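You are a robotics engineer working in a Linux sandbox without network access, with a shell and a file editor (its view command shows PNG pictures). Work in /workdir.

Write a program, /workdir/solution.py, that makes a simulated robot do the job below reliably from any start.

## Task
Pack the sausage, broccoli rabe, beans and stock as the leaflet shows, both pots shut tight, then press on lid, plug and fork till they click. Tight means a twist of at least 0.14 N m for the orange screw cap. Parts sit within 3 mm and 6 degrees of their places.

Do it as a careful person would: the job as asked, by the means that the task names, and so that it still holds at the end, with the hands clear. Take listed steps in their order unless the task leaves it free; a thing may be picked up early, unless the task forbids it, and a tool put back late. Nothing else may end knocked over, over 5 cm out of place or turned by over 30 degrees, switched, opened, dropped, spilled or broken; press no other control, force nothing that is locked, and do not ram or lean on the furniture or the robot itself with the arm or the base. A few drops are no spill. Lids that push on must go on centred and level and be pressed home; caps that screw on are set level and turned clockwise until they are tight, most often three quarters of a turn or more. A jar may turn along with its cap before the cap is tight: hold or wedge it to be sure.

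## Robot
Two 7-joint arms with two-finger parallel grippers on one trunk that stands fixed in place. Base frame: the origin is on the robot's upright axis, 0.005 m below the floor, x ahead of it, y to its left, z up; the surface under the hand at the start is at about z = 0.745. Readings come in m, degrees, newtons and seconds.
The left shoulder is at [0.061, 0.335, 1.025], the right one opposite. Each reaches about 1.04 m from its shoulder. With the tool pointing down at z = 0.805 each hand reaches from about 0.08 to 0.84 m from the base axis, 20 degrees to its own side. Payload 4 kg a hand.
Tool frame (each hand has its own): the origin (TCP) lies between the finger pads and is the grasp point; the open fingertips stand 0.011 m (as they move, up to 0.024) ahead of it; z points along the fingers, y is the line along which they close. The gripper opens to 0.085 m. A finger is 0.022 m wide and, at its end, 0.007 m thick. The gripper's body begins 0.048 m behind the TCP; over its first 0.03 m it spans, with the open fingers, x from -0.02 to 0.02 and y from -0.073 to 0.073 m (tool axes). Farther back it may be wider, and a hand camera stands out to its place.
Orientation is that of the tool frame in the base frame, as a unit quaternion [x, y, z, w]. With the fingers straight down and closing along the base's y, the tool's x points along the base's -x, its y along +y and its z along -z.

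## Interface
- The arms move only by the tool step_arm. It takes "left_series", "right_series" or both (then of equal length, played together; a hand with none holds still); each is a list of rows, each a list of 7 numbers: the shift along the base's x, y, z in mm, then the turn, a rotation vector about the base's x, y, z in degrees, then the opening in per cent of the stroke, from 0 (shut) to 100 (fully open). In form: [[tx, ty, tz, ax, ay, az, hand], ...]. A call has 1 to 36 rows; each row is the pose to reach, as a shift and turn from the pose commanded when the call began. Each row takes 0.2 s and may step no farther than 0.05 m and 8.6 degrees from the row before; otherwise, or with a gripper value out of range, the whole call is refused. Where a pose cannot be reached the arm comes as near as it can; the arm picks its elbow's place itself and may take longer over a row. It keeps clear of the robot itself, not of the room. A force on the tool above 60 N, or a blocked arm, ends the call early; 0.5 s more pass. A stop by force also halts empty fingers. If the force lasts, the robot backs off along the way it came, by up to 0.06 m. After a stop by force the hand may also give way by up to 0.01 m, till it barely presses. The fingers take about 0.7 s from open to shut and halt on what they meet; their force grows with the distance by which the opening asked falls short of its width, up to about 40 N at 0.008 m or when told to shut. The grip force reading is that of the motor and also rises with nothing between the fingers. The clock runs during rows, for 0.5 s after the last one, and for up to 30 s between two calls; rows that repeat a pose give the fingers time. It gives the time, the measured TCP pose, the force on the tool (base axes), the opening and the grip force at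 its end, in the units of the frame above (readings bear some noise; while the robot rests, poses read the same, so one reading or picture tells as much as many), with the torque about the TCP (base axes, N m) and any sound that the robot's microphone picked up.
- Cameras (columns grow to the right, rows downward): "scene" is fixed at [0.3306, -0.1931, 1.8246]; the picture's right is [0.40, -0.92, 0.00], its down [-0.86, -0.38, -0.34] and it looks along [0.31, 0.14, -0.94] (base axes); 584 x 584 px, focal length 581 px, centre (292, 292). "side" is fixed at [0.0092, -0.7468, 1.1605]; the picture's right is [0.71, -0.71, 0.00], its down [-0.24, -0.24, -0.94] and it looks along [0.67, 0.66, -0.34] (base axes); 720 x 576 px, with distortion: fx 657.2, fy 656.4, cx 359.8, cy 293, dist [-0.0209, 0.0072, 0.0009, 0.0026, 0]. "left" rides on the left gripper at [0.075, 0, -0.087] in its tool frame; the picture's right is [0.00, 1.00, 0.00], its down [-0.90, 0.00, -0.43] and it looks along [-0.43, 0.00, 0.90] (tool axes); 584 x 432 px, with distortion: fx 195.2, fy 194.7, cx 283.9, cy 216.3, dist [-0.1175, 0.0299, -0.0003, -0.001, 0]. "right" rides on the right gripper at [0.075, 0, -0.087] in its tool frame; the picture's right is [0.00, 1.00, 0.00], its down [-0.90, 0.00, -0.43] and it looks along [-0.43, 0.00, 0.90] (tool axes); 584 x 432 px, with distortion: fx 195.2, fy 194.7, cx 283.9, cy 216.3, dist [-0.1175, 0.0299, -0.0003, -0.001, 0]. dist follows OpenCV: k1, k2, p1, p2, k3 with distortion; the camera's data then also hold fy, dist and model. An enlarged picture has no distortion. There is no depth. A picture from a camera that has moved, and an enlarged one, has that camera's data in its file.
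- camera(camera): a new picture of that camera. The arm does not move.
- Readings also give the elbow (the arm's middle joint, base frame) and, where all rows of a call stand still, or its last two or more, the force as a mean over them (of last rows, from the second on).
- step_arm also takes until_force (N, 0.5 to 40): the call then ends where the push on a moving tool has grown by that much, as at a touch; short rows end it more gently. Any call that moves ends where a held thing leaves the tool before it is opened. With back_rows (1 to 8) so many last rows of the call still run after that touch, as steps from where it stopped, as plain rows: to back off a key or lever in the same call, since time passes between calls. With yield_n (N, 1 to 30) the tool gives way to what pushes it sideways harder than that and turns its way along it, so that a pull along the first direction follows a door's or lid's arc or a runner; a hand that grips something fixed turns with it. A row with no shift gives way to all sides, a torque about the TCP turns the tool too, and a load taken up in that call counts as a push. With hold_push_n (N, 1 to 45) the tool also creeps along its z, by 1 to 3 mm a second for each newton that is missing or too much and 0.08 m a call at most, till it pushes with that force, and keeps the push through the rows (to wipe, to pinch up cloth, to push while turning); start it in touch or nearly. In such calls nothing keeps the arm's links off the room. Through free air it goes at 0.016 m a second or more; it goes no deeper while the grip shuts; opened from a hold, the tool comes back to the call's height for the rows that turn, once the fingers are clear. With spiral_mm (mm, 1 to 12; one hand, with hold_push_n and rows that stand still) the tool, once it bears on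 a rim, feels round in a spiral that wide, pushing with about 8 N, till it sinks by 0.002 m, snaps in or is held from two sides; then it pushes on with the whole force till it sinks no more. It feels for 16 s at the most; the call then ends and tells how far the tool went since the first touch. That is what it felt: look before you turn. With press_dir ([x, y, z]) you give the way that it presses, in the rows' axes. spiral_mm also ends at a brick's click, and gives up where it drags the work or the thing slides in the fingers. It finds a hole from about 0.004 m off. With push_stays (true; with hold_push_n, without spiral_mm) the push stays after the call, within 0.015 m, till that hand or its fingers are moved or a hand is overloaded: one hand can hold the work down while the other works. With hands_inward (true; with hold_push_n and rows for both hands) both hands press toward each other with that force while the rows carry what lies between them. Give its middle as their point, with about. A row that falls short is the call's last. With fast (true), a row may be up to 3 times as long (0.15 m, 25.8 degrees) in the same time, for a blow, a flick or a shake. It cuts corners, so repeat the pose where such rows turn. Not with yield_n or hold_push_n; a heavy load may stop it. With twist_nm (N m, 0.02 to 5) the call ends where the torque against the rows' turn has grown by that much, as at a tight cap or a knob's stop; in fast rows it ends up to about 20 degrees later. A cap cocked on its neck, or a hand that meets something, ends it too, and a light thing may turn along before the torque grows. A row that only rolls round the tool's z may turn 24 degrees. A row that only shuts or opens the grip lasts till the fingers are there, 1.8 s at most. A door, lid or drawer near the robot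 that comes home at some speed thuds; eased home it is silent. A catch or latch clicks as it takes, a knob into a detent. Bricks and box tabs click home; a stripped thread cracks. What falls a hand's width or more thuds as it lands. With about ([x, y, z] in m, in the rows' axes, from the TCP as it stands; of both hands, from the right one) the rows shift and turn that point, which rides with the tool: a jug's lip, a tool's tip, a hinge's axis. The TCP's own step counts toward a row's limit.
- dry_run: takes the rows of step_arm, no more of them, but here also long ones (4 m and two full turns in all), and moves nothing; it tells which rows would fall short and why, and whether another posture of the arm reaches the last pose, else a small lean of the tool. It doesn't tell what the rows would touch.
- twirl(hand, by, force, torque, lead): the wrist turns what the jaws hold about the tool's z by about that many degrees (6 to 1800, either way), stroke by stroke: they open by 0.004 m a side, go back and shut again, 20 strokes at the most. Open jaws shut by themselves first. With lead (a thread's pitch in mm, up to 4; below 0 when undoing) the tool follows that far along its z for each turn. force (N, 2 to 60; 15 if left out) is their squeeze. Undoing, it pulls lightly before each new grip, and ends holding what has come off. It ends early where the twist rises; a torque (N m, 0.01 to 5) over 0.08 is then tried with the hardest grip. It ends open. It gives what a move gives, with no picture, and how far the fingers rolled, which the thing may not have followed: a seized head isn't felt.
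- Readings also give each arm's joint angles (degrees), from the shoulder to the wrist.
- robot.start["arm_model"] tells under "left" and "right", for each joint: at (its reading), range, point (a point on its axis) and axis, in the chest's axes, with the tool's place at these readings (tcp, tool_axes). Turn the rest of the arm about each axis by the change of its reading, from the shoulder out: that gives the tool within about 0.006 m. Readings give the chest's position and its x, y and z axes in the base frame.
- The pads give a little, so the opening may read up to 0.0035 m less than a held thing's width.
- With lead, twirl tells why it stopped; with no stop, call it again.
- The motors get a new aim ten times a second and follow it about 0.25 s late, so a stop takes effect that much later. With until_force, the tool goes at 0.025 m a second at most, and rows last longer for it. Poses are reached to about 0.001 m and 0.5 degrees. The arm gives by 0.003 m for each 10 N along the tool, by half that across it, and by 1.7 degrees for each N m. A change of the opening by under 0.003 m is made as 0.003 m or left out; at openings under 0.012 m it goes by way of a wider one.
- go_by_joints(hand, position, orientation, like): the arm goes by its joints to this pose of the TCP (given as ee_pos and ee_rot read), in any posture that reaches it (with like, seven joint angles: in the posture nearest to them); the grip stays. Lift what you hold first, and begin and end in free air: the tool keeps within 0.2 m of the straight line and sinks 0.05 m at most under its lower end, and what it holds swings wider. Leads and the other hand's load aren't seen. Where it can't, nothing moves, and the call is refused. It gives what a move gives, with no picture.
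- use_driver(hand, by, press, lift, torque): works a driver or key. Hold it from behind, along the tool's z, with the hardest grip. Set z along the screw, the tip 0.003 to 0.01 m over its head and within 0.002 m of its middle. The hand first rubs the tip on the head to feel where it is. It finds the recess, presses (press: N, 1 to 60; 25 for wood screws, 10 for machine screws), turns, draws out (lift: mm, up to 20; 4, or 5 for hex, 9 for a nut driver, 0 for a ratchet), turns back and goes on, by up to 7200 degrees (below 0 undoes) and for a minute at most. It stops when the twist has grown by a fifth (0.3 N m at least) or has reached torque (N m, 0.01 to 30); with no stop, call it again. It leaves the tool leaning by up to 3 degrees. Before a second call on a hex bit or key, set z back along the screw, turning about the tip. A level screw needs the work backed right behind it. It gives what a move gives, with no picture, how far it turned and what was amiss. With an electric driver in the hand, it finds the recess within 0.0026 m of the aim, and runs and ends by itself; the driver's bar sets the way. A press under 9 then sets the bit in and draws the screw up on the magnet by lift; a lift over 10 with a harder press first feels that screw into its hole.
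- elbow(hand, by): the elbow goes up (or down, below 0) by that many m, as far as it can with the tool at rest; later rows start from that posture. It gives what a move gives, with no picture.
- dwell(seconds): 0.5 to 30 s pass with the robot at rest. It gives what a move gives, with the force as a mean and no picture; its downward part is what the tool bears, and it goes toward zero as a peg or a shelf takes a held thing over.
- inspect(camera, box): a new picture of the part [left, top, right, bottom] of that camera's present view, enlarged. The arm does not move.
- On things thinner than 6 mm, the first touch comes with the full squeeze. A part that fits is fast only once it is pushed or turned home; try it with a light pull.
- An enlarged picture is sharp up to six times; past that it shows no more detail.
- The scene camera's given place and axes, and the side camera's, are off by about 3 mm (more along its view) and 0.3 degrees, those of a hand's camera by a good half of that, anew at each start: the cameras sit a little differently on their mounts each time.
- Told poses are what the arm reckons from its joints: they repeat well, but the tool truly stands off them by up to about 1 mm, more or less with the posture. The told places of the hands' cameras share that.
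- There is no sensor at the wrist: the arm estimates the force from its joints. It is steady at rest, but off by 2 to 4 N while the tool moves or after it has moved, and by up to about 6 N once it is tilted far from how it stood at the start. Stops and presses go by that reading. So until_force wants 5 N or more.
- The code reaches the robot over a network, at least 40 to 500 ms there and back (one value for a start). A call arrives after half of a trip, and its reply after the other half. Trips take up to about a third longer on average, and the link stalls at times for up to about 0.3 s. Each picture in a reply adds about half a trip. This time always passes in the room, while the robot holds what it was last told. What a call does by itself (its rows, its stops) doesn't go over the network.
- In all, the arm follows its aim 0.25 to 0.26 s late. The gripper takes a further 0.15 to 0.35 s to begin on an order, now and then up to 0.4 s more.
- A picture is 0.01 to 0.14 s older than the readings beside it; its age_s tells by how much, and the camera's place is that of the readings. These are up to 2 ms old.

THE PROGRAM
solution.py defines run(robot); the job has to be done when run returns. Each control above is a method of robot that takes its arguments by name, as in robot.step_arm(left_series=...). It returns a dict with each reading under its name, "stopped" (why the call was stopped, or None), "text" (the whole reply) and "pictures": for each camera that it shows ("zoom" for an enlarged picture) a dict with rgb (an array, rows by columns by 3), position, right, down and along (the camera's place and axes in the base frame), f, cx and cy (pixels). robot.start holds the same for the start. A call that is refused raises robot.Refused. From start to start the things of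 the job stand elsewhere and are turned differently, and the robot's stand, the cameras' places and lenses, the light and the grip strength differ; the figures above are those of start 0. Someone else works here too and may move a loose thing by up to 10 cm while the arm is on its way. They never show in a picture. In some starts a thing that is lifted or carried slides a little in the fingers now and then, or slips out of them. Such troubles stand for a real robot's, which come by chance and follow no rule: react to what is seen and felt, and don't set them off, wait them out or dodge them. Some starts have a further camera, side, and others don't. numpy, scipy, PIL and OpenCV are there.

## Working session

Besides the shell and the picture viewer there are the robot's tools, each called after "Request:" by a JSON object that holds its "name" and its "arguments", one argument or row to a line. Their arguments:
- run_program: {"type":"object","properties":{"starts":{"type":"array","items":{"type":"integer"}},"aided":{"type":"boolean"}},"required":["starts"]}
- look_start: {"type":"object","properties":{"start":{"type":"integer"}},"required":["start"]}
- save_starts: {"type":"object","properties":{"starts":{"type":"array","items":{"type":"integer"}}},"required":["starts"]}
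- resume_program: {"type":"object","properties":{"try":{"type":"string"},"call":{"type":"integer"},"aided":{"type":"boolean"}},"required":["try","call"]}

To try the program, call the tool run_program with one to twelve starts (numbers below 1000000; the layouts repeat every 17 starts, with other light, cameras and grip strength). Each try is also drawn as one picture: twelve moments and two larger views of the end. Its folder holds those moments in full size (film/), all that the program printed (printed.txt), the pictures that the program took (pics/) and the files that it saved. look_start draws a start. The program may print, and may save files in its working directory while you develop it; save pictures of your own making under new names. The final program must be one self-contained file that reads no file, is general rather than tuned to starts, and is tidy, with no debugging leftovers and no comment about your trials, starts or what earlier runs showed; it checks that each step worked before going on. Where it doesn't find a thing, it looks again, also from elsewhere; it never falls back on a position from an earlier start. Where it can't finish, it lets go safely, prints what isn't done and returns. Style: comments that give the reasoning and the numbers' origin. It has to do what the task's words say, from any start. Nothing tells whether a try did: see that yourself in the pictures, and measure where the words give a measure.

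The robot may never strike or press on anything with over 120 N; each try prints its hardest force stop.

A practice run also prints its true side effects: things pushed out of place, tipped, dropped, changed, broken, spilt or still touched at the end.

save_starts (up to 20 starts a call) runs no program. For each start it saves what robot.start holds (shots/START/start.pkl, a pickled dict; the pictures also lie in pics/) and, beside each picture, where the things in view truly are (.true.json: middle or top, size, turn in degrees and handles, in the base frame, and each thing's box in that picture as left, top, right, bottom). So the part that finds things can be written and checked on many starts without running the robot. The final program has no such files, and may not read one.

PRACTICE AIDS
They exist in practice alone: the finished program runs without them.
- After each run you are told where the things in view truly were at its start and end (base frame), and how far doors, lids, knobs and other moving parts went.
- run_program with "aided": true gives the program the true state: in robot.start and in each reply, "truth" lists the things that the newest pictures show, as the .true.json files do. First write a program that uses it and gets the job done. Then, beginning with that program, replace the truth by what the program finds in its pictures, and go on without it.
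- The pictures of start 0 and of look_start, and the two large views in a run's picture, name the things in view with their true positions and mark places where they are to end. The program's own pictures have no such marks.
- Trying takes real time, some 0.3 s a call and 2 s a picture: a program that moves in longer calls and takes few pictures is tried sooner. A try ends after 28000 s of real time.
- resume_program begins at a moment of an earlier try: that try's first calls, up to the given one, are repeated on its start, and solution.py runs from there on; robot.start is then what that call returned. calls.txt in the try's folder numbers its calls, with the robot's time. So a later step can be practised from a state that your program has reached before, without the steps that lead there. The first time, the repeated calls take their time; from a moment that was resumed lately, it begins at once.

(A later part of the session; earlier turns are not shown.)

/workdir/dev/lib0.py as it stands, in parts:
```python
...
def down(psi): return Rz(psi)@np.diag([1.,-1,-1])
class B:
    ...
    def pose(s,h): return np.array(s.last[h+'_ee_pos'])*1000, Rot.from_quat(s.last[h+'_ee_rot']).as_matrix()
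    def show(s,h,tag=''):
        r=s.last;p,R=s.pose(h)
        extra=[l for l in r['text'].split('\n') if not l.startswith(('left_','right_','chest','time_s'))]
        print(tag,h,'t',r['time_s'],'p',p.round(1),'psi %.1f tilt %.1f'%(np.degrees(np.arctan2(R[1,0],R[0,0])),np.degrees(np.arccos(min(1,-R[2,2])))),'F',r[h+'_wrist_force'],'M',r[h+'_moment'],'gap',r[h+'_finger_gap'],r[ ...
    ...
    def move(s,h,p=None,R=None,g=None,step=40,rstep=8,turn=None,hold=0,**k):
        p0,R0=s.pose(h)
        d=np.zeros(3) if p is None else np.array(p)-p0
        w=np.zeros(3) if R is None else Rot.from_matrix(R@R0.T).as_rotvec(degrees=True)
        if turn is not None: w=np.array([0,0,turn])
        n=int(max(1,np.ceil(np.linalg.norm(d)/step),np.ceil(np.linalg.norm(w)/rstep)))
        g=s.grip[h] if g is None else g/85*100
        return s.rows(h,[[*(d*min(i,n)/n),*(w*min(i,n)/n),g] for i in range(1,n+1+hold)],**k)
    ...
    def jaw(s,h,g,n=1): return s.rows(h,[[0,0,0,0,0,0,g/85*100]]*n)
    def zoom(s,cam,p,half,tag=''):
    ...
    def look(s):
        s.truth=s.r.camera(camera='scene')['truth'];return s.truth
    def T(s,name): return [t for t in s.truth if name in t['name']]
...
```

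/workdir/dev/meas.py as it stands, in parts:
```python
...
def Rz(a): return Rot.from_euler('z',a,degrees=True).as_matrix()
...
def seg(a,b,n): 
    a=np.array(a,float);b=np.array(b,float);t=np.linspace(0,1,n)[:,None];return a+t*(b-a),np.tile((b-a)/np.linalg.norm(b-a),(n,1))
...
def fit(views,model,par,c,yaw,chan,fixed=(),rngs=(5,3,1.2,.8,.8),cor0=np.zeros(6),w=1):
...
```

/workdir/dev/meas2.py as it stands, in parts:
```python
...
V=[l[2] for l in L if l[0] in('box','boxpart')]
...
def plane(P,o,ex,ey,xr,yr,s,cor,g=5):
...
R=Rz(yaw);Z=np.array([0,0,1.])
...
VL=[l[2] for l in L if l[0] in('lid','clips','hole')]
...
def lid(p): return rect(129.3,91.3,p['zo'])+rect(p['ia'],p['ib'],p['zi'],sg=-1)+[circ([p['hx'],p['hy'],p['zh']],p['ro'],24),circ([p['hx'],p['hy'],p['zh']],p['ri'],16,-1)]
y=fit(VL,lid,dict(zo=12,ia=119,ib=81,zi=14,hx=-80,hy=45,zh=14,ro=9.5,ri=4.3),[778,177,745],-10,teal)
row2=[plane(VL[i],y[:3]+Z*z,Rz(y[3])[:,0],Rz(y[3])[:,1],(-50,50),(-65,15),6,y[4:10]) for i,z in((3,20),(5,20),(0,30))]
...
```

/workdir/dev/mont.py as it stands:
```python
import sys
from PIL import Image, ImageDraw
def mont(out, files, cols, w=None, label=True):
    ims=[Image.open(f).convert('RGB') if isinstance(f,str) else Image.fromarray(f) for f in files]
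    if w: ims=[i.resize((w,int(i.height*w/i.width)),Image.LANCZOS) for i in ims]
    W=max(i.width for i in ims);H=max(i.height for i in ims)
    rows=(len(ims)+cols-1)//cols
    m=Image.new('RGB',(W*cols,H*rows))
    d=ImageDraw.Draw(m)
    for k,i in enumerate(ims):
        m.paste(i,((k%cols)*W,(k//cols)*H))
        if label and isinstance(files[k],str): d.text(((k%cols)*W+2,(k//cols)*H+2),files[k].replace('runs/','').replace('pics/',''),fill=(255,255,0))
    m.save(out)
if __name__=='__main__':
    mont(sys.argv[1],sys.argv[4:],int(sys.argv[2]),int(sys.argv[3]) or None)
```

View /workdir/tmp/a.png

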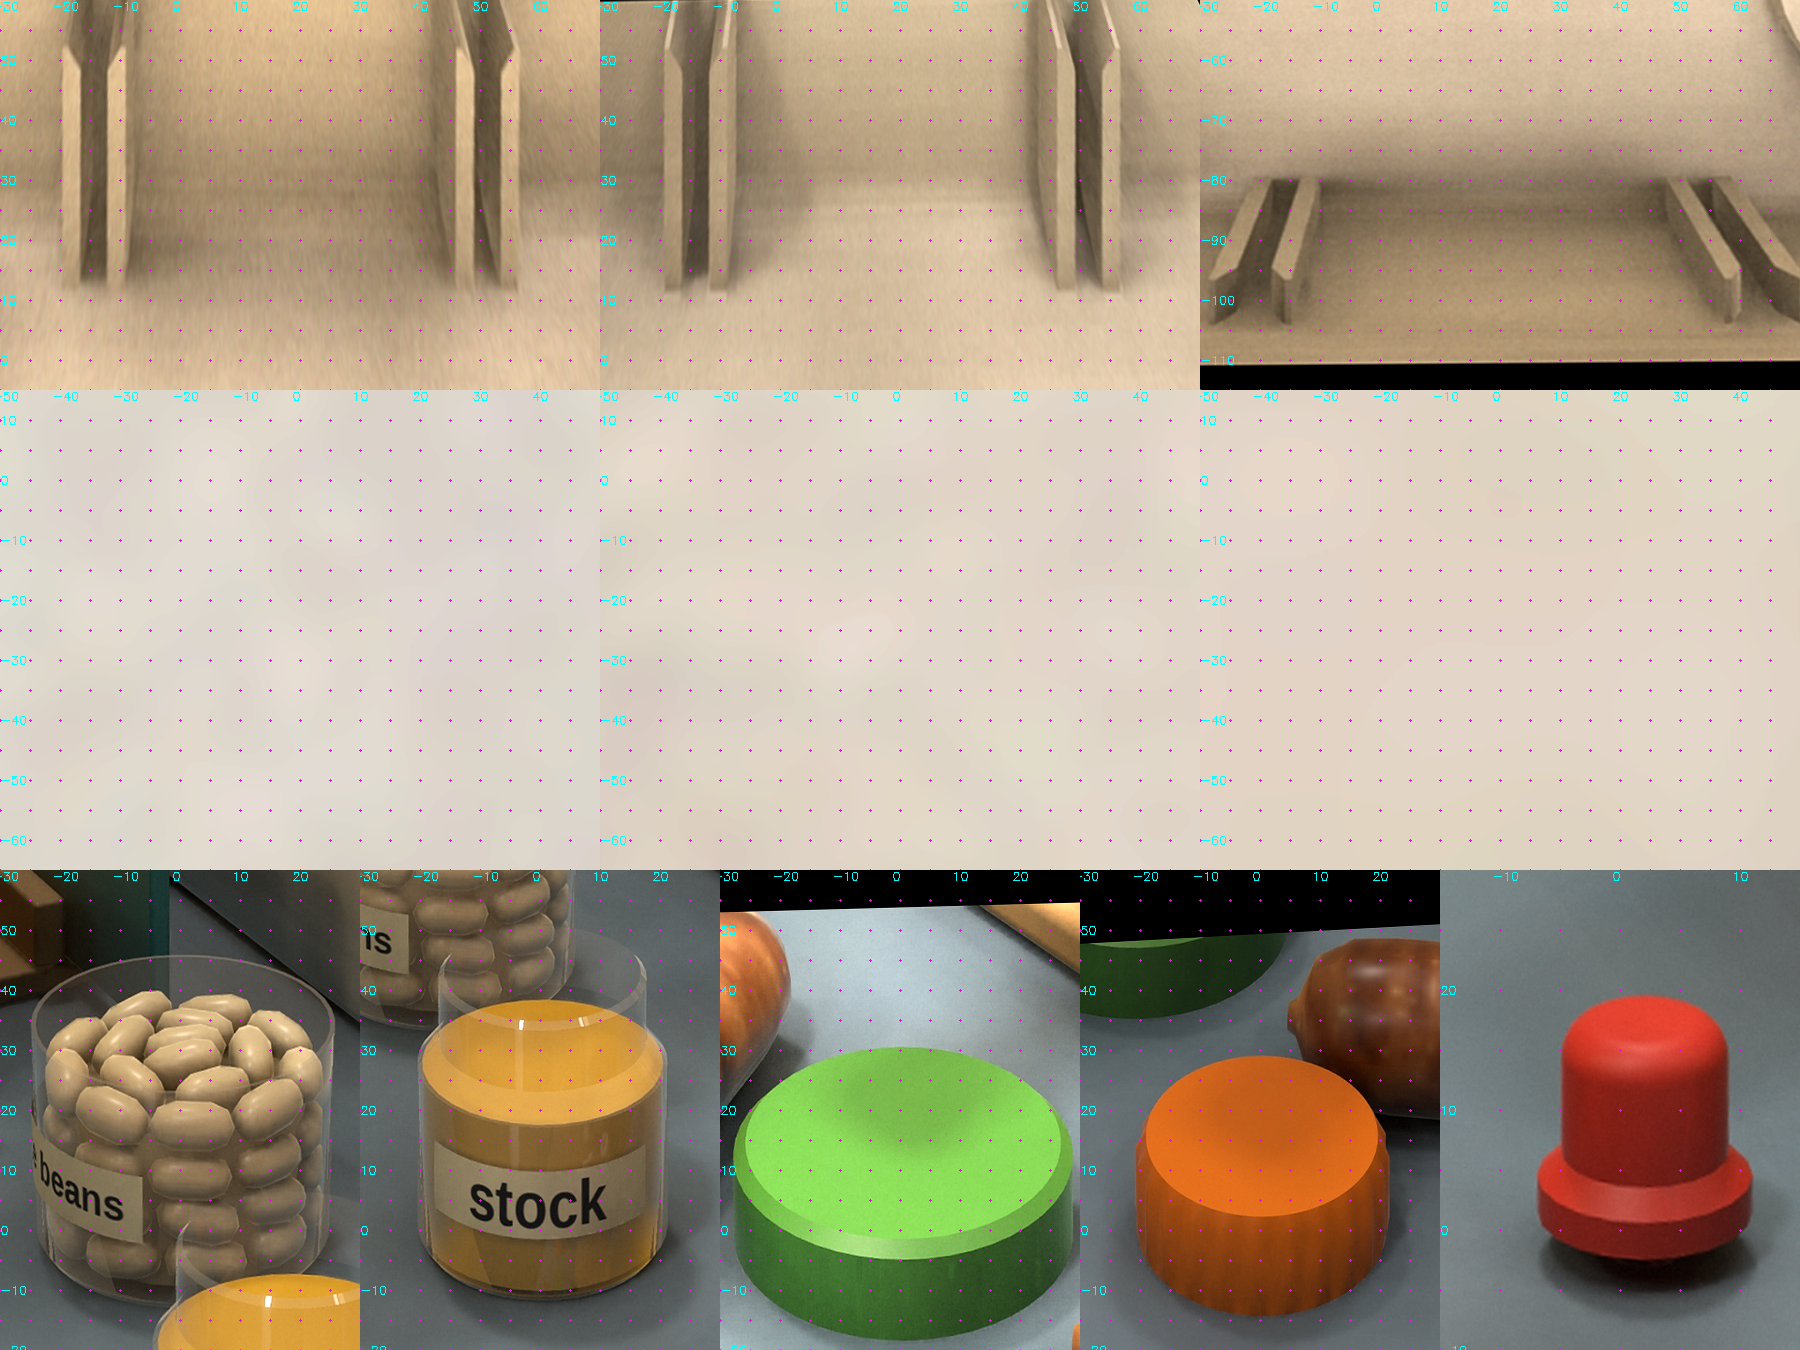

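```bash
cd /workdir; python3 - <<'E'
s=open('dev/meas2.py').read()
s=s.replace("dict(zo=12,ia=119,ib=81,zi=14,hx=-80,hy=45,zh=14,ro=9.5,ri=4.3),[778,177,745],-10,teal)","dict(zo=12.5,ia=119,ib=81,zi=14,hx=-74,hy=48,zh=14,ro=9.5,ri=4.3),[778,177,745],-10,teal,fixed=['zo'])")
s=s[:s.index('row3=[]')]+'''
row1=[plane(V[3],c+Z*12.8,R[:,0],R[:,1],(-120,-20),(5,45),6,cor),plane(V[5],c+Z*12.8,R[:,0],R[:,1],(-40,60),(5,45),6,cor),plane(VL[4],y[:3]+Z*14,Rz(y[3])[:,0],Rz(y[3])[:,1],(-120,-20),(25,65),6,y[4:10])]
P=[l[2] for l in L if l[0]=='fork'][0]
F=Rz(-86)
row3=[plane(P,np.array([555,330,745+10]),F[:,0],F[:,1],(-75,75),(-20,20),6,y[4:10]),plane(VL[0],y[:3]+Rz(y[3])@[0,-7,0],Rz(y[3])[:,0],Z,(-75,75),(0,40),6,y[4:10])]
cv2.imwrite('tmp/a.png',np.vstack([np.hstack(r)[:,:1800] for r in(row1,row2,row3)])[...,::-1])
'''
open('dev/meas3.py','w').write(s)
E
python3 dev/meas3.py | tail -4
```

```text
med res 0.08064349693197465 1014 pose [778.02 177.14 743.13  -9.83] cor [ 1.09 -0.15  0.04 -0.1  -0.14 -0.1 ]
{'ia': 118.53, 'ib': 80.54, 'zi': 14.52, 'hx': -70.13, 'hy': 45.13, 'zh': 14.63, 'ro': 8.73, 'ri': 4.13}
[ 0.03  0.02  0.    0.01 -0.02 -0.1  -0.34 -0.09 -0.41  0.    0.02 -0.01
  0.12  0.08  0.16  0.01  0.03 -0.01 -0.02 -0.05  0.64]
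```

View /workdir/tmp/a.png

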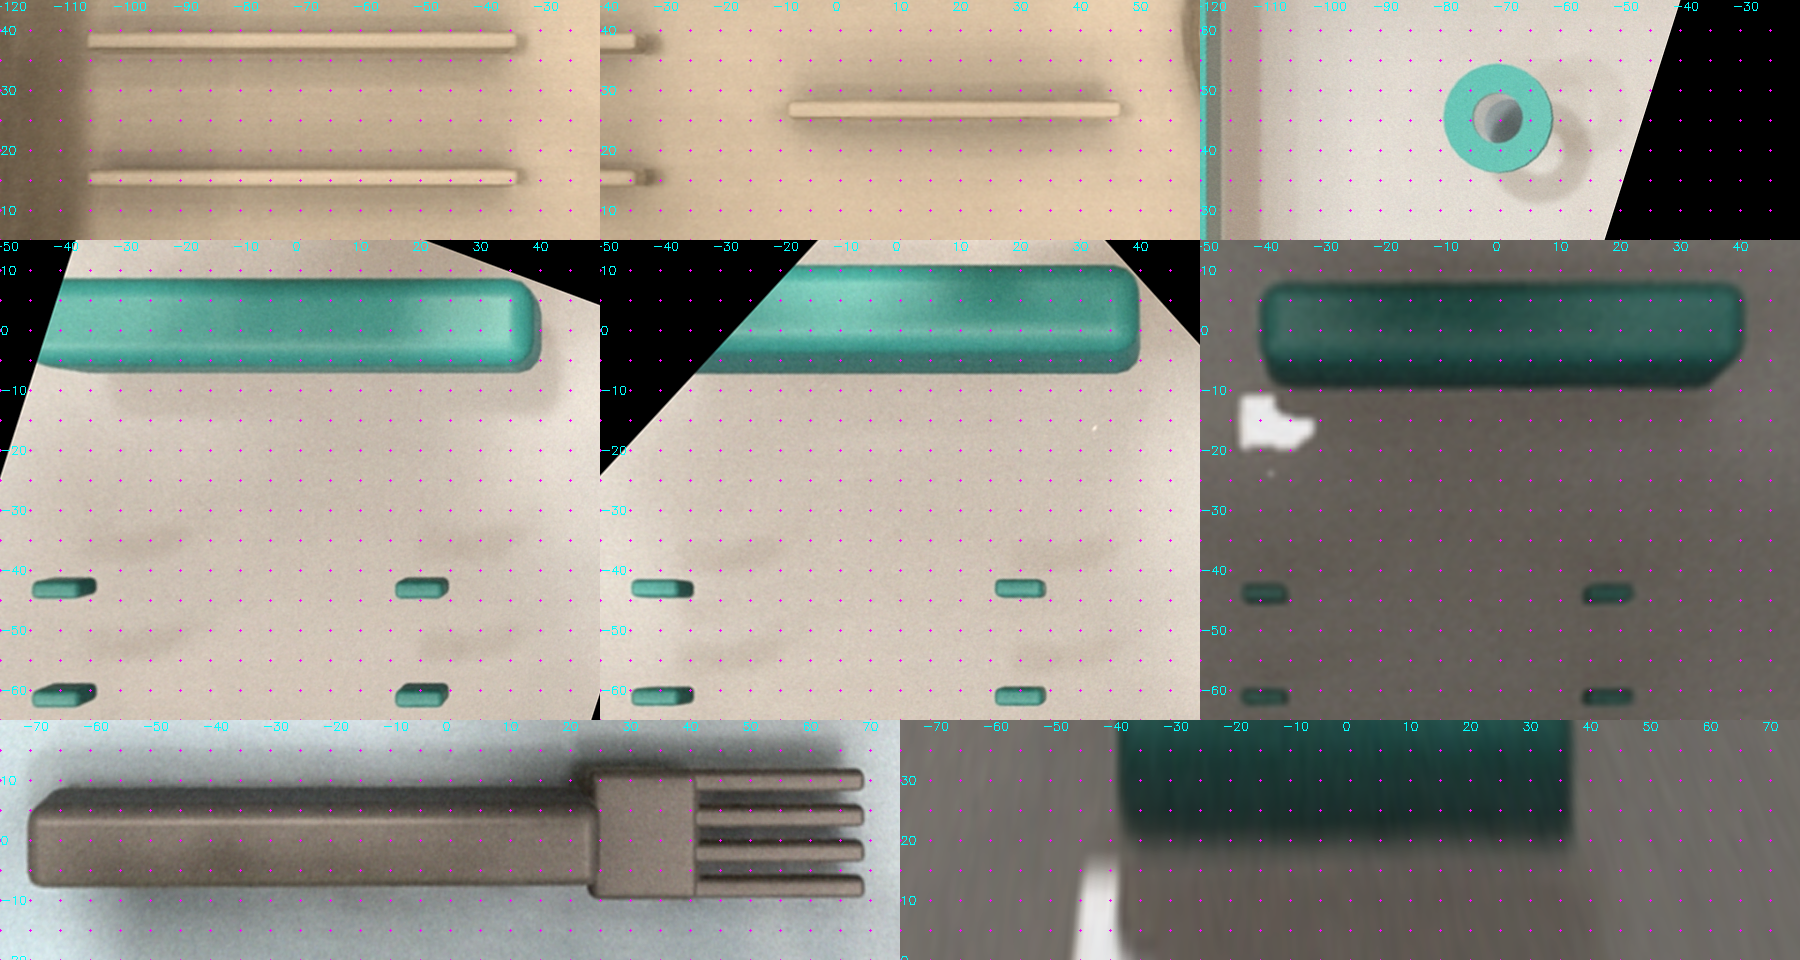

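```bash
cd /workdir
cat >> dev/lib0.py <<'E'
def tip(g): return 11+np.sqrt(57.5**2-(g/2-5.7)**2)-44
def boxfit(b,h):
    import sys;sys.path.insert(0,'/workdir/dev')
    t=b.T('supper')[0];c=np.array(t['centre'])*1000-[0,0,28];V=[]
    for a in(-45,45):
        b.move(h,c+[0,0,170],down(a));V.append(b.zoom(h,c+[0,0,50],150)['pictures']['zoom'])
    def rim(p):
        a,bb,z=125.7,87.7,55.7
        return [seg([-118,-bb,z],[118,-bb,z],40),seg([a,-80,z],[a,80,z],30),seg([118,bb,z],[-118,bb,z],40),seg([-a,80,z],[-a,-80,z],30)]
    x=fit(V,rim,{},c,t['yaw'],lambda a:a.mean(2));return x[:3],x[3]
def near(a,ref=0,m=180): return (a-ref+m/2)%m-m/2+ref
def fine(b,h,p,R,**k):
    b.move(h,p,R,**k);e1=b.pose(h)[0]-p;r1=Rot.from_matrix(b.pose(h)[1]@R.T).as_rotvec(degrees=True);b.move(h,p,R);print('  fine',e1.round(1),r1.round(2),(b.pose(h)[0]-p).round(1),Rot.from_matrix(b.pose(h)[1]@R.T).as_rotvec(degrees=True).round(2))
def rel(b,c,yaw):
    for t in b.look():
        p=Rz(-yaw)@(np.array(t['centre'])*1000-c)
        if abs(p[0])<130 and abs(p[1])<95: print('   ',t['name'],p.round(1),round(near(t['yaw']-yaw,0,360),1),t['tilt'])
E
sed -i 's/extra=\[l for l in r\[.text.\].split(.\\n.) if not l.startswith((.left_.,.right_.,.chest.,.time_s.))\]/extra=[l for l in r["text"].split("\\n") if not l.startswith(("left_","right_","chest","time_s")) and "joints allow" not in l]/' dev/lib0.py
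sed -n '/^from scipy.opt/,/^if __name__/p' dev/meas.py | grep -v '^L=\|^if __name' >> dev/lib0.py
cat dev/lib0.py - > solution.py <<'E'
def run(robot):
    b=B(robot);U=np.array([0,0,1.])
    b.move('left',[400,450,1000],turn=170);b.move('right',[400,-350,1000],turn=170)
    b.look()
    c,yaw=boxfit(b,'left');Rb=Rz(yaw)
    h='left'
    D=b.T('divider')
    for t,x in zip(D,(-14.3,51.7)):
        p=np.array(t['centre'])*1000+U*(23-22+tip(4));R=down(near(t['yaw']+90))
        b.move(h,p+U*90,R,g=22);fine(b,h,p+U*30,R);b.move(h,p,R,step=10);b.show(h,'at');b.jaw(h,0);b.show(h,'grip')
        b.rel(h,U*90,step=20);b.show(h,'lift');b.zoom(h,b.pose(h)[0]-U*20,70)
        q=c+Rb@[x,0,28+1+tip(4)];R=down(near(yaw+90))
        b.move(h,q+U*90,R);fine(b,h,q+U*55,R);b.zoom(h,b.pose(h)[0]-U*20,90)
        b.move(h,q+U*30,R,step=4,until_force=8);b.show(h,'in1');b.move(h,q-U*4,R,step=3,until_force=12);b.show(h,'in2 %.1f'%q[2])
        b.move(h,q-U*8,R,step=1,until_force=20);b.show(h,'press');b.move(h,q+U*6,R);b.show(h)
        b.jaw(h,20);b.rel(h,U*100)
    b.move(h,[350,450,950]);rel(b,c,yaw)
    h='right'
    t=min(b.T('saus'),key=lambda t:-t['centre'][2]);print(t)
    p=np.array(t['centre'])*1000+U*(tip(25)-7);R=down(near(t['yaw']))
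    b.move(h,p+U*90,R,g=45);fine(b,h,p,R)
    for g in(27,26,25,24,23,22,20,17,10):
        b.jaw(h,g,3);b.show(h,'saus %d'%g);b.jaw(h,32)
    b.jaw(h,22,2);b.rel(h,U*90);b.show(h);b.zoom(h,b.pose(h)[0]-U*15,60)
    q=c+Rb@[-70,0,17.5+tip(25)-7];R=down(near(yaw,60))
    b.move(h,q+U*90,R);fine(b,h,q+U*20,R);b.move(h,q-U*4,R,step=3,until_force=6);b.show(h,'down %.1f'%q[2]);b.jaw(h,32);b.rel(h,U*100)
    t=min(b.T('broc'),key=lambda t:-t['centre'][2]);print(t)
    p=np.array(t['centre'])*1000+U*(tip(40)+4);R=down(30)
    b.move(h,p+U*90,R,g=55);fine(b,h,p,R)
    for g in(42,41,40,39,38,37,35,32,20):
        b.jaw(h,g,3);b.show(h,'broc %d'%g);b.jaw(h,47)
    b.jaw(h,36,2);b.rel(h,U*90);b.show(h);b.zoom(h,b.pose(h)[0]-U*15,60)
    q=c+Rb@[18.7,0,19+tip(40)+4];R=down(near(yaw+90,30))
    b.move(h,q+U*90,R);fine(b,h,q+U*40,R);b.move(h,q-U*4,R,step=3,until_force=6);b.show(h,'down %.1f'%q[2]);b.zoom(h,b.pose(h)[0]-U*15,60);b.jaw(h,44);b.show(h);b.rel(h,U*100)
    b.move(h,[350,-350,950]);rel(b,c,yaw)
    b.zoom('scene',c+Rb@[65,175,40],70)
E
```

```text
(no output)
```

Request:
{"name": "run_program", "arguments": {
  "starts": [6],
  "aided": true
}}

```text
start 6: the program crashed; ended at 16 s after 19 calls; force stops 0; side effects: none; picture: runs/004_start6/film.png
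truly, at the start (base frame, m): supper box middle [0.573, 0.218, 0.77], turned -70.0 degrees; divider middle [0.37, 0.197, 0.77], turned 15.0 degrees; divider middle [0.408, 0.207, 0.77], turned 15.0 degrees; browned sausage middle [0.518, -0.197, 0.754], turned 125.0 degrees; broccoli rabe bundle middle [0.488, -0.121, 0.756], turned 151.0 degrees; browned sausage middle [0.58, -0.108, 0.766], turned -118.0 degrees; broccoli rabe bundle middle [0.388, -0.079, 0.756], turned 11.0 degrees; browned sausage middle [0.766, -0.066, 0.754], turned -103.0 degrees; broccoli rabe bundle middle [0.615, -0.195, 0.768], turned 19.0 degrees; white bean pot middle [0.448, 0.076, 0.76], turned 174.0 degrees; chicken stock pot middle [0.386, 0.003, 0.764], turned -76.0 degrees; green pot lid middle [0.375, -0.161, 0.749], turned 60.0 degrees; orange screw cap middle [0.476, -0.22, 0.749], turned -78.0 degrees; box lid middle [0.45, 0.481, 0.759], turned 18.0 degrees; vent plug middle [0.286, 0.243, 0.751], turned 115.0 degrees; travel fork middle [0.272, 0.409, 0.748], turned 105.0 degrees
truly, at the end (base frame, m): supper box middle [0.573, 0.218, 0.77], turned -70.0 degrees; divider middle [0.37, 0.197, 0.77], turned 15.0 degrees; divider middle [0.408, 0.207, 0.77], turned 15.0 degrees; browned sausage middle [0.518, -0.197, 0.754], turned 125.0 degrees; broccoli rabe bundle middle [0.488, -0.121, 0.756], turned 151.0 degrees; browned sausage middle [0.58, -0.108, 0.766], turned -118.0 degrees; broccoli rabe bundle middle [0.388, -0.079, 0.756], turned 11.0 degrees; browned sausage middle [0.766, -0.066, 0.754], turned -103.0 degrees; broccoli rabe bundle middle [0.615, -0.195, 0.768], turned 19.0 degrees; white bean pot middle [0.448, 0.076, 0.76], turned 174.0 degrees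; chicken stock pot middle [0.386, 0.003, 0.764], turned -76.0 degrees; green pot lid middle [0.375, -0.161, 0.749], turned 60.0 degrees; orange screw cap middle [0.476, -0.22, 0.749], turned -78.0 degrees; box lid middle [0.45, 0.481, 0.759], turned 18.0 degrees; vent plug middle [0.286, 0.243, 0.751], turned 115.0 degrees; travel fork middle [0.272, 0.409, 0.748], turned 105.0 degrees
med res 0.055336277598553626 240 pose [573.53 216.43 739.25 -70.24] cor [ 0.11 -0.03 -0.02  0.1  -0.18 -0.06]
{}
[ 0.   -0.1   0.21 -0.    0.1  -0.21]
  fine [ 85.5 192.1 178.4] [  0.5   -0.68 -31.83] [ 80.9 186.6 171.8] [  0.22  -1.05 -31.26]
at left t 11.5 p [446.7 378.7 990. ] psi -105.4 tilt 1.0 F [-2.9, -1.3, 1.4] M [0.24, -0.28, 0.02] gap 0.0221 0.1 J [37, 70, 125, 103, -61, 117, -176]  ['left hand out of reach, approached as far as the arm can: row 2 (row 2: joint 6, 7 at its end (1 is at the shoulder); short by 0.01 m and 1.0 degrees)']
grip left t 12.6 p [446.7 378.7 990. ] psi -105.4 tilt 1.0 F [-2.9, -1.3, 1.4] M [0.24, -0.28, 0.02] gap 0.0 29.6 J [37, 70, 125, 103, -61, 117, -176]  
lift left t 13.4 p [445.7 379.  998.4] psi -105.4 tilt 1.0 F [-1.5, -1.4, 0.4] M [0.07, -0.21, -0.25] gap 0.0 30.1 J [37, 70, 126, 102, -60, 118, -176]  ['left hand out of reach, approached as far as the arm can: row 1 (row 1: joint 6, 7 at its end (1 is at the shoulder); short by 0.01 m and 0.0 degrees)']
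  fine [-124.5  149.3  148.7] [   1.53   -0.59 -124.7 ] [-124.8  150.4  147.8] [   1.53   -0.59 -124.7 ]
Traceback (most recent call last):
  File "solution.py", line 116, in run
    b.move(h,q+U*30,R,step=4,until_force=8);b.show(h,'in1');b.move(h,q-U*4,R,step=3,until_force=12);b.show(h,'in2 %.1f'%q[2])
    ~~~~~~^^^^^^^^^^^^^^^^^^^^^^^^^^^^^^^^^
  File "solution.py", line 23, in move
    return s.rows(h,[[*(d*min(i,n)/n),*(w*min(i,n)/n),g] for i in range(1,n+1+hold)],**k)
           ~~~~~~^^^^^^^^^^^^^^^^^^^^^^^^^^^^^^^^^^^^^^^^^^^^^^^^^^^^^^^^^^^^^^^^^^^^^^^^
  File "solution.py", line 15, in rows
    s.last=s.r.step_arm(**{h+'_series':[[float(x) for x in r] for r in rows]},**k); s.grip[h]=rows[-1][6]; return s.last
           ~~~~~~~~~~~~^^^^^^^^^^^^^^^^^^^^^^^^^^^^^^^^^^^^^^^^^^^^^^^^^^^^^^^^^^^
Refused: the rows must be a list of 1 to 36 entries
```

```bash
cd /workdir; R=$(ls -d runs/* | tail -1); sed 's/ M \[[^]]*\]//; s/ J \[[^]]*\]//' $R/printed.txt | head -n -12; python3 dev/mont.py tmp/a.png 4 440 $R/pics/*zoom.png
```

```text
med res 0.055336277598553626 240 pose [573.53 216.43 739.25 -70.24] cor [ 0.11 -0.03 -0.02  0.1  -0.18 -0.06]
{}
[ 0.   -0.1   0.21 -0.    0.1  -0.21]
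  fine [ 85.5 192.1 178.4] [  0.5   -0.68 -31.83] [ 80.9 186.6 171.8] [  0.22  -1.05 -31.26]
at left t 11.5 p [446.7 378.7 990. ] psi -105.4 tilt 1.0 F [-2.9, -1.3, 1.4] gap 0.0221 0.1  ['left hand out of reach, approached as far as the arm can: row 2 (row 2: joint 6, 7 at its end (1 is at the shoulder); short by 0.01 m and 1.0 degrees)']
grip left t 12.6 p [446.7 378.7 990. ] psi -105.4 tilt 1.0 F [-2.9, -1.3, 1.4] gap 0.0 29.6  
lift left t 13.4 p [445.7 379.  998.4] psi -105.4 tilt 1.0 F [-1.5, -1.4, 0.4] gap 0.0 30.1  ['left hand out of reach, approached as far as the arm can: row 1 (row 1: joint 6, 7 at its end (1 is at the shoulder); short by 0.01 m and 0.0 degrees)']
  fine [-124.5  149.3  148.7] [   1.53   -0.59 -124.7 ] [-124.8  150.4  147.8] [   1.53   -0.59 -124.7 ]
Traceback (most recent call last):
  File "solution.py", line 116, in run
    b.move(h,q+U*30,R,step=4,until_force=8);b.show(h,'in1');b.move(h,q-U*4,R,step=3,until_force=12);b.show(h,'in2 %.1f'%q[2])
    ~~~~~~^^^^^^^^^^^^^^^^^^^^^^^^^^^^^^^^^
```

```bash
cd /workdir; cat >> dev/lib0.py <<'E'
def Ry(a): return Rot.from_euler('y',a,degrees=True).as_matrix()
def ik(h,p,R):
    s=1 if h=='left' else -1;a,b=420.8,314.3
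    d=np.array(p)-309.6*R[:,2]-[60,330*s,1024.7];r=min(np.linalg.norm(d),734);az=np.degrees(np.arctan2(d[1],d[0]))
    j4=180-np.degrees(np.arccos((a*a+b*b-r*r)/2/a/b));j2=np.degrees(np.arccos(d[2]/r)-np.arccos((a*a+r*r-b*b)/2/a/r))
    j5,j6,j7=Rot.from_matrix((Rz(az)@Ry(j2+j4)).T@R@Rz(180)).as_euler('ZYZ',degrees=True)
    return [-s*az,j2,0,j4,s*j5,j6,s*j7]
def go(b,h,p,R=None,g=None):
    if R is None:R=b.pose(h)[1]
    if g is not None:b.jaw(h,g)
    t=b.last['time_s'];q=ik(h,p,R);b.last=b.r.go_by_joints(hand=h,position=[x/1000 for x in p],orientation=Rot.from_matrix(R).as_quat().tolist(),like=[float(x) for x in q])
    print('  go',round(b.last['time_s']-t,1),(b.pose(h)[0]-p).round(1),(np.array(b.last[h+'_joint angles'])-q).round(0),b.last['stopped'] or '')
E
python3 - <<'E'
import re
s=open('/workdir/solution.py').read();s=s[s.index('def run(robot)'):]
s=s.replace("b.move('left',[400,450,1000],turn=170);b.move('right',[400,-350,1000],turn=170)","go(b,'left',[250,650,1000],down(0));go(b,'right',[250,-650,1000],down(0))")
s=re.sub(r"b.move\(h,([pq]\+U\*90|\[350)",r"go(b,h,\1",s)
l=open('/workdir/dev/lib0.py').read().replace("b.move(h,c+[0,0,170]","go(b,h,c+[0,0,170]")
open('/workdir/dev/lib0.py','w').write(l);open('/workdir/solution.py','w').write(l+s)
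E
cat > dev/last.sh <<'E'
cd /workdir; R=$(ls -d runs/* | tail -1); echo $R; sed 's/ J \[[^]]*\]//' $R/printed.txt | cut -c1-420 | head -c -2000; python3 dev/mont.py tmp/a.png 4 440 $R/pics/*zoom.png
E
```

```text
(no output)
```

Request:
{"name": "run_program", "arguments": {
  "starts": [6],
  "aided": true
}}

```text
start 6: the program crashed; ended at 126 s after 71 calls; force stops 0; side effects: sb sausage1 broken; picture: runs/005_start6/film.png
truly, at the start (base frame, m): supper box middle [0.573, 0.218, 0.77], turned -70.0 degrees; divider middle [0.37, 0.197, 0.77], turned 15.0 degrees; divider middle [0.408, 0.207, 0.77], turned 15.0 degrees; browned sausage middle [0.518, -0.197, 0.754], turned 125.0 degrees; broccoli rabe bundle middle [0.488, -0.121, 0.756], turned 151.0 degrees; browned sausage middle [0.58, -0.108, 0.766], turned -118.0 degrees; broccoli rabe bundle middle [0.388, -0.079, 0.756], turned 11.0 degrees; browned sausage middle [0.766, -0.066, 0.754], turned -103.0 degrees; broccoli rabe bundle middle [0.615, -0.195, 0.768], turned 19.0 degrees; white bean pot middle [0.448, 0.076, 0.76], turned 174.0 degrees; chicken stock pot middle [0.386, 0.003, 0.764], turned -76.0 degrees; green pot lid middle [0.375, -0.161, 0.749], turned 60.0 degrees; orange screw cap middle [0.476, -0.22, 0.749], turned -78.0 degrees; box lid middle [0.45, 0.481, 0.759], turned 18.0 degrees; vent plug middle [0.286, 0.243, 0.751], turned 115.0 degrees; travel fork middle [0.272, 0.409, 0.748], turned 105.0 degrees
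truly, at the end (base frame, m): supper box middle [0.574, 0.219, 0.77], turned -70.0 degrees; divider middle [0.569, 0.233, 0.769], turned 110.0 degrees; divider middle [0.592, 0.169, 0.769], turned 110.0 degrees; browned sausage middle [0.518, -0.197, 0.754], turned 125.0 degrees; broccoli rabe bundle middle [0.488, -0.121, 0.756], turned 151.0 degrees; browned sausage middle [0.58, -0.108, 0.766], turned -118.0 degrees; broccoli rabe bundle middle [0.388, -0.079, 0.756], turned 11.0 degrees; browned sausage middle [0.766, -0.066, 0.754], turned -103.0 degrees; broccoli rabe bundle middle [0.615, -0.195, 0.768], turned 19.0 degrees; white bean pot middle [0.448, 0.076, 0.76], turned 174.0 degrees; chicken stock pot middle [0.386, 0.003, 0.764], turned -76.0 degrees; green pot lid middle [0.375, -0.161, 0.749], turned 60.0 degrees; orange screw cap middle [0.476, -0.22, 0.749], turned -78.0 degrees; box lid middle [0.45, 0.481, 0.759], turned 18.0 degrees; vent plug middle [0.286, 0.243, 0.751], turned 115.0 degrees; travel fork middle [0.272, 0.409, 0.748], turned 105.0 degrees
, 50, 0, 80, 0, 50, 39]  
saus 25 right t 105.7 p [ 580.5 -108.3  783. ] psi 62.3 tilt 0.2 F [1.0, 0.2, 2.3] M [0.04, 0.21, 0.19] gap 0.0253 0.0 J [23, 50, 0, 80, 0, 50, 39]  
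saus 24 right t 108.3 p [ 580.5 -108.3  783. ] psi 62.3 tilt 0.3 F [1.0, 0.1, 2.2] M [0.04, 0.2, 0.19] gap 0.0248 1.1 J [23, 50, 0, 80, 0, 50, 39]  
saus 23 right t 111.6 p [ 580.6 -108.4  783.2] psi 62.3 tilt 0.2 F [1.1, 0.2, 2.3] M [0.05, 0.22, 0.19] gap 0.0232 0.1 J [23, 50, 0, 80, 0, 50, 39] stopped in row 3 (right hand): the held thing left the tool; the commanded pose is now the measured one ['stopped in row 3 (right hand): the held thing left the tool; the commanded pose is now the measured one']
saus 22 right t 114.2 p [ 580.6 -108.4  783.2] psi 62.3 tilt 0.3 F [1.0, 0.2, 2.4] M [0.04, 0.21, 0.19] gap 0.0224 1.5 J [23, 50, 0, 80, 0, 50, 39]  
saus 20 right t 116.7 p [ 580.6 -108.4  783.3] psi 62.3 tilt 0.3 F [1.0, 0.3, 2.4] M [0.01, 0.22, 0.19] gap 0.0221 4.7 J [23, 50, 0, 80, 0, 50, 39]  
saus 17 right t 119.4 p [ 580.7 -108.3  783.4] psi 62.3 tilt 0.3 F [1.0, 0.4, 2.7] M [0.05, 0.2, 0.19] gap 0.0211 14.0 J [23, 50, 0, 80, 0, 50, 39]  
saus 10 right t 122.3 p [ 580.7 -108.3  783.5] psi 62.3 tilt 0.3 F [0.8, 0.3, 2.7] M [0.04, 0.18, 0.18] gap 0.0184 30.5 J [23, 50, 0, 80, 0, 50, 39]  
 right t 126.0 p [ 580.2 -108.3  873. ] psi 62.3 tilt 0.3 F [0.1, 0.8, -0.1] M [-0.17, 0.18, 0.14] gap 0.0224 0.0 J [23, 43, -1, 75, 0, 61, 39]  
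Traceback (most recent call last):
  File "solution.py", line 140, in run
    go(b,h,q+U*90,R);fine(b,h,q+U*20,R);b.move(h,q-U*4,R,step=3,until_force=6);b.show(h,'down %.1f'%q[2]);b.jaw(h,32);b.rel(h,U*100)
    ~~^^^^^^^^^^^^^^
  File "solution.py", line 113, in go
    t=b.last['time_s'];q=ik(h,p,R);b.last=b.r.go_by_joints(hand=h,position=[x/1000 for x in p],orientation=Rot.from_matrix(R).as_quat().tolist(),like=[float(x) for x in q])
                                          ~~~~~~~~~~~~~~~~^^^^^^^^^^^^^^^^^^^^^^^^^^^^^^^^^^^^^^^^^^^^^^^^^^^^^^^^^^^^^^^^^^^^^^^^^^^^^^^^^^^^^^^^^^^^^^^^^^^^^^^^^^^^^^^^^^
Refused: it found no way there; nothing moved
```

```bash
sh /workdir/dev/last.sh | sed 's/ M \[[^]]*\]//'
```

```text
runs/005_start6
  go 11.9 [ 0.  -0.2 -0.1] [ 2.  0.  2. -0. -1.  0.  1.] 
  go 4.8 [-0.9  0.1 -0.2] [ 2. -0.  3.  0. -1. -0.  1.] 
  go 4.0 [0.1 0.  0.4] [-0.  0. -0. -0.  0.  0. -0.] 
  go 5.3 [ 0.   0.  -0.1] [ 0. -0.  1.  0. -1. -0.  1.] 
med res 0.053318600421462164 268 pose [573.25 217.83 739.03 -70.33] cor [ 0.51  0.09  0.04 -0.11 -0.03 -0.02]
{}
[ 0.   -0.    0.04 -0.    0.   -0.04]
  go 6.2 [0.  0.3 0.1] [-2. -0. -2.  0.  1. -0. -1.] 
  fine [-0.1 -0.4 -0.3] [ 0.03  0.41 -0.14] [0.4 0.3 0. ] [-0.14 -0.18 -0.21]
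at left t 37.1 p [370.  197.2 795.6] psi -75.2 tilt 0.4 F [-1.4, -2.0, 0.7] gap 0.0221 0.0  
grip left t 38.3 p [370.  197.2 796.1] psi -74.7 tilt 0.4 F [-1.4, -1.9, 1.1] gap 0.004 33.3  
lift left t 39.8 p [369.3 196.4 885.7] psi -74.7 tilt 0.3 F [-0.4, -1.5, -0.7] gap 0.004 32.9  
  go 4.9 [0.4 0.7 0.1] [ 1.  0.  1. -0. -1.  0.  1.] 
  fine [-0.6 -0.7  0.3] [-0.02  0.11  0.03] [ 0.2 -0.2 -0.6] [-0.02  0.11  0.03]
in1 left t 48.3 p [568.4 231.7 822.9] psi 19.7 tilt 0.4 F [-1.0, 0.8, 0.6] gap 0.004 32.9  
in2 792.4 left t 51.5 p [568.6 230.9 794.7] psi 19.7 tilt 0.2 F [-3.0, 0.0, 1.3] gap 0.004 33.5 stopped in row 12 (left hand): the force on the tool changed by as much as was asked; the commanded pose now lies on the row's line, as far along as the tool got ["stopped in row 12 (left hand): the force on the tool changed by as much as was asked; the commanded pose now lies on the row's line, as f
press left t 54.3 p [569.4 231.  794.9] psi 19.7 tilt 0.3 F [-6.7, -0.2, 19.0] gap 0.004 33.1  
 left t 55.0 p [569.3 231.1 794.9] psi 19.7 tilt 0.3 F [-4.5, -1.6, 13.1] gap 0.004 33.0  
  go 5.0 [-0.6  0.3  0.1] [-0. -0. -1.  0.  1. -0. -1.] 
  fine [ 1.  -0.1 -0.2] [-0.04  0.32 -0.21] [-0.1 -0.5  0.2] [-0.3  -0.2   0.11]
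at left t 67.2 p [407.5 207.7 795. ] psi -74.9 tilt 0.3 F [-1.3, -1.4, 1.3] gap 0.0227 0.0  
grip left t 68.6 p [407.7 207.6 795.3] psi -74.9 tilt 0.4 F [-1.1, -1.5, 1.4] gap 0.004 32.7  
lift left t 70.2 p [408.  207.1 886.3] psi -74.9 tilt 0.4 F [-2.8, -1.0, 0.4] gap 0.004 32.7  
  go 5.4 [ 0.   0.1 -0.6] [ 1.  0.  2. -0. -1.  0.  1.] 
  fine [ 0.  -0.6  1.8] [-0.07 -0.25 -0.08] [-0.2  0.2 -1.8] [ 0.02 -0.11 -0.08]
in1 left t 78.9 p [590.6 169.6 822.5] psi 20.0 tilt 0.0 F [-2.0, -1.2, -0.3] gap 0.004 32.7  
in2 792.4 left t 81.8 p [591.5 169.2 794.1] psi 19.6 tilt 0.2 F [-5.7, 1.1, 9.8] gap 0.004 32.6  
press left t 84.4 p [591.8 169.  794. ] psi 19.7 tilt 0.4 F [-7.1, 2.4, 24.1] gap 0.004 33.3  
 left t 85.1 p [591.9 168.9 793.9] psi 19.8 tilt 0.4 F [-5.6, 1.6, 15.6] gap 0.004 32.9  
  go 2.7 [-0.7  0.6  0.3] [ 2. -0.  3.  0. -0. -0.  1.] 
    supper box [-0.8  1.1 31. ] 0.3 0
    divider [-15.7   1.1  30. ] -179.7 0
    divider [52.3  1.2 30. ] -179.7 0
{'name': 'browned sausage', 'centre': [0.58, -0.108, 0.766], 'size': [0.095, 0.025, 0.025], 'yaw': -118.0, 'tilt': 0, 'foot_top_z': [0.754, 0.779]}
  go 4.4 [-0.1  0.3 -0.2] [ 0.  0.  0. -0. -0.  0.  0.] 
  fine [-0.2 -0.5  0.1] [ 0.06 -0.1  -0.31] [ 0.6 -0.3  0. ] [ 0.02 -0.26 -0.25]
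saus 27 right t 100.5 p [ 580.5 -108.3  783. ] psi 62.3 tilt 0.2 F [1.0, 0.1, 2.3] gap 0.0272 0.1  
saus 26 right t 103.0 p [ 580.5 -108.3  783. ] psi 62.3 tilt 0.2 F [1.0, 0.1, 2.3] gap 0.0264 0.0  
saus 25 right t 105.7 p [ 580.5 -108.3  783. ] psi 62.3 tilt 0.2 F [1.0, 0.2, 2.3] gap 0.0253 0.0  
saus 24 right t 108.3 p [ 580.5 -108.3  783. ] psi 62.3 tilt 0.3 F [1.0, 0.1, 2.2] gap 0.0248 1.1  
```

```bash
cd /workdir; cat dev/lib0.py - > solution.py <<'E'
def run(robot):
    b=B(robot);U=np.array([0,0,1.]);h='right'
    yaw=b.T('supper')[0]['yaw'];lim={-70:(6,9,12),-94:(15,19,24),-83:(4,7.5,10)}[yaw]
    b.move('left',[300,550,1000]);go(b,'right',[250,-650,1000],down(0))
    for hh in('left','right'):
        for g in(85,40,0):
            b.jaw(hh,g,2);r=robot.inspect(camera=hh,box=[184,170,384,318]);b.log.append(('fing',hh,dict(r['pictures']['zoom']),b.pose(hh),b.last[hh+'_finger_gap']))
    b.look()
    for name,w,dz in(('saus',23,-7),('broc',41,2)):
        for i,t in enumerate(b.T(name)):
            if t['tilt']%45 or t['centre'][0]>.72: print(name,i,'skip');continue
            p=np.array(t['centre'])*1000+U*(tip(w)+dz);R=down(near(t['yaw']))
            go(b,h,p+U*60,R,g=w+14);b.move(h,p,R,step=20,hold=1);o=[]
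            for g in np.arange(w,0,-1):
                b.jaw(h,g,2);f=b.last[h+'_gripper_force'];o.append((int(g),round(b.last[h+'_finger_gap']*1000,1),f));b.jaw(h,w+4)
                if f>lim[i]:break
            print(name,i,t['yaw'],o);b.rel(h,U*70)
E
```

```text
(no output)
```

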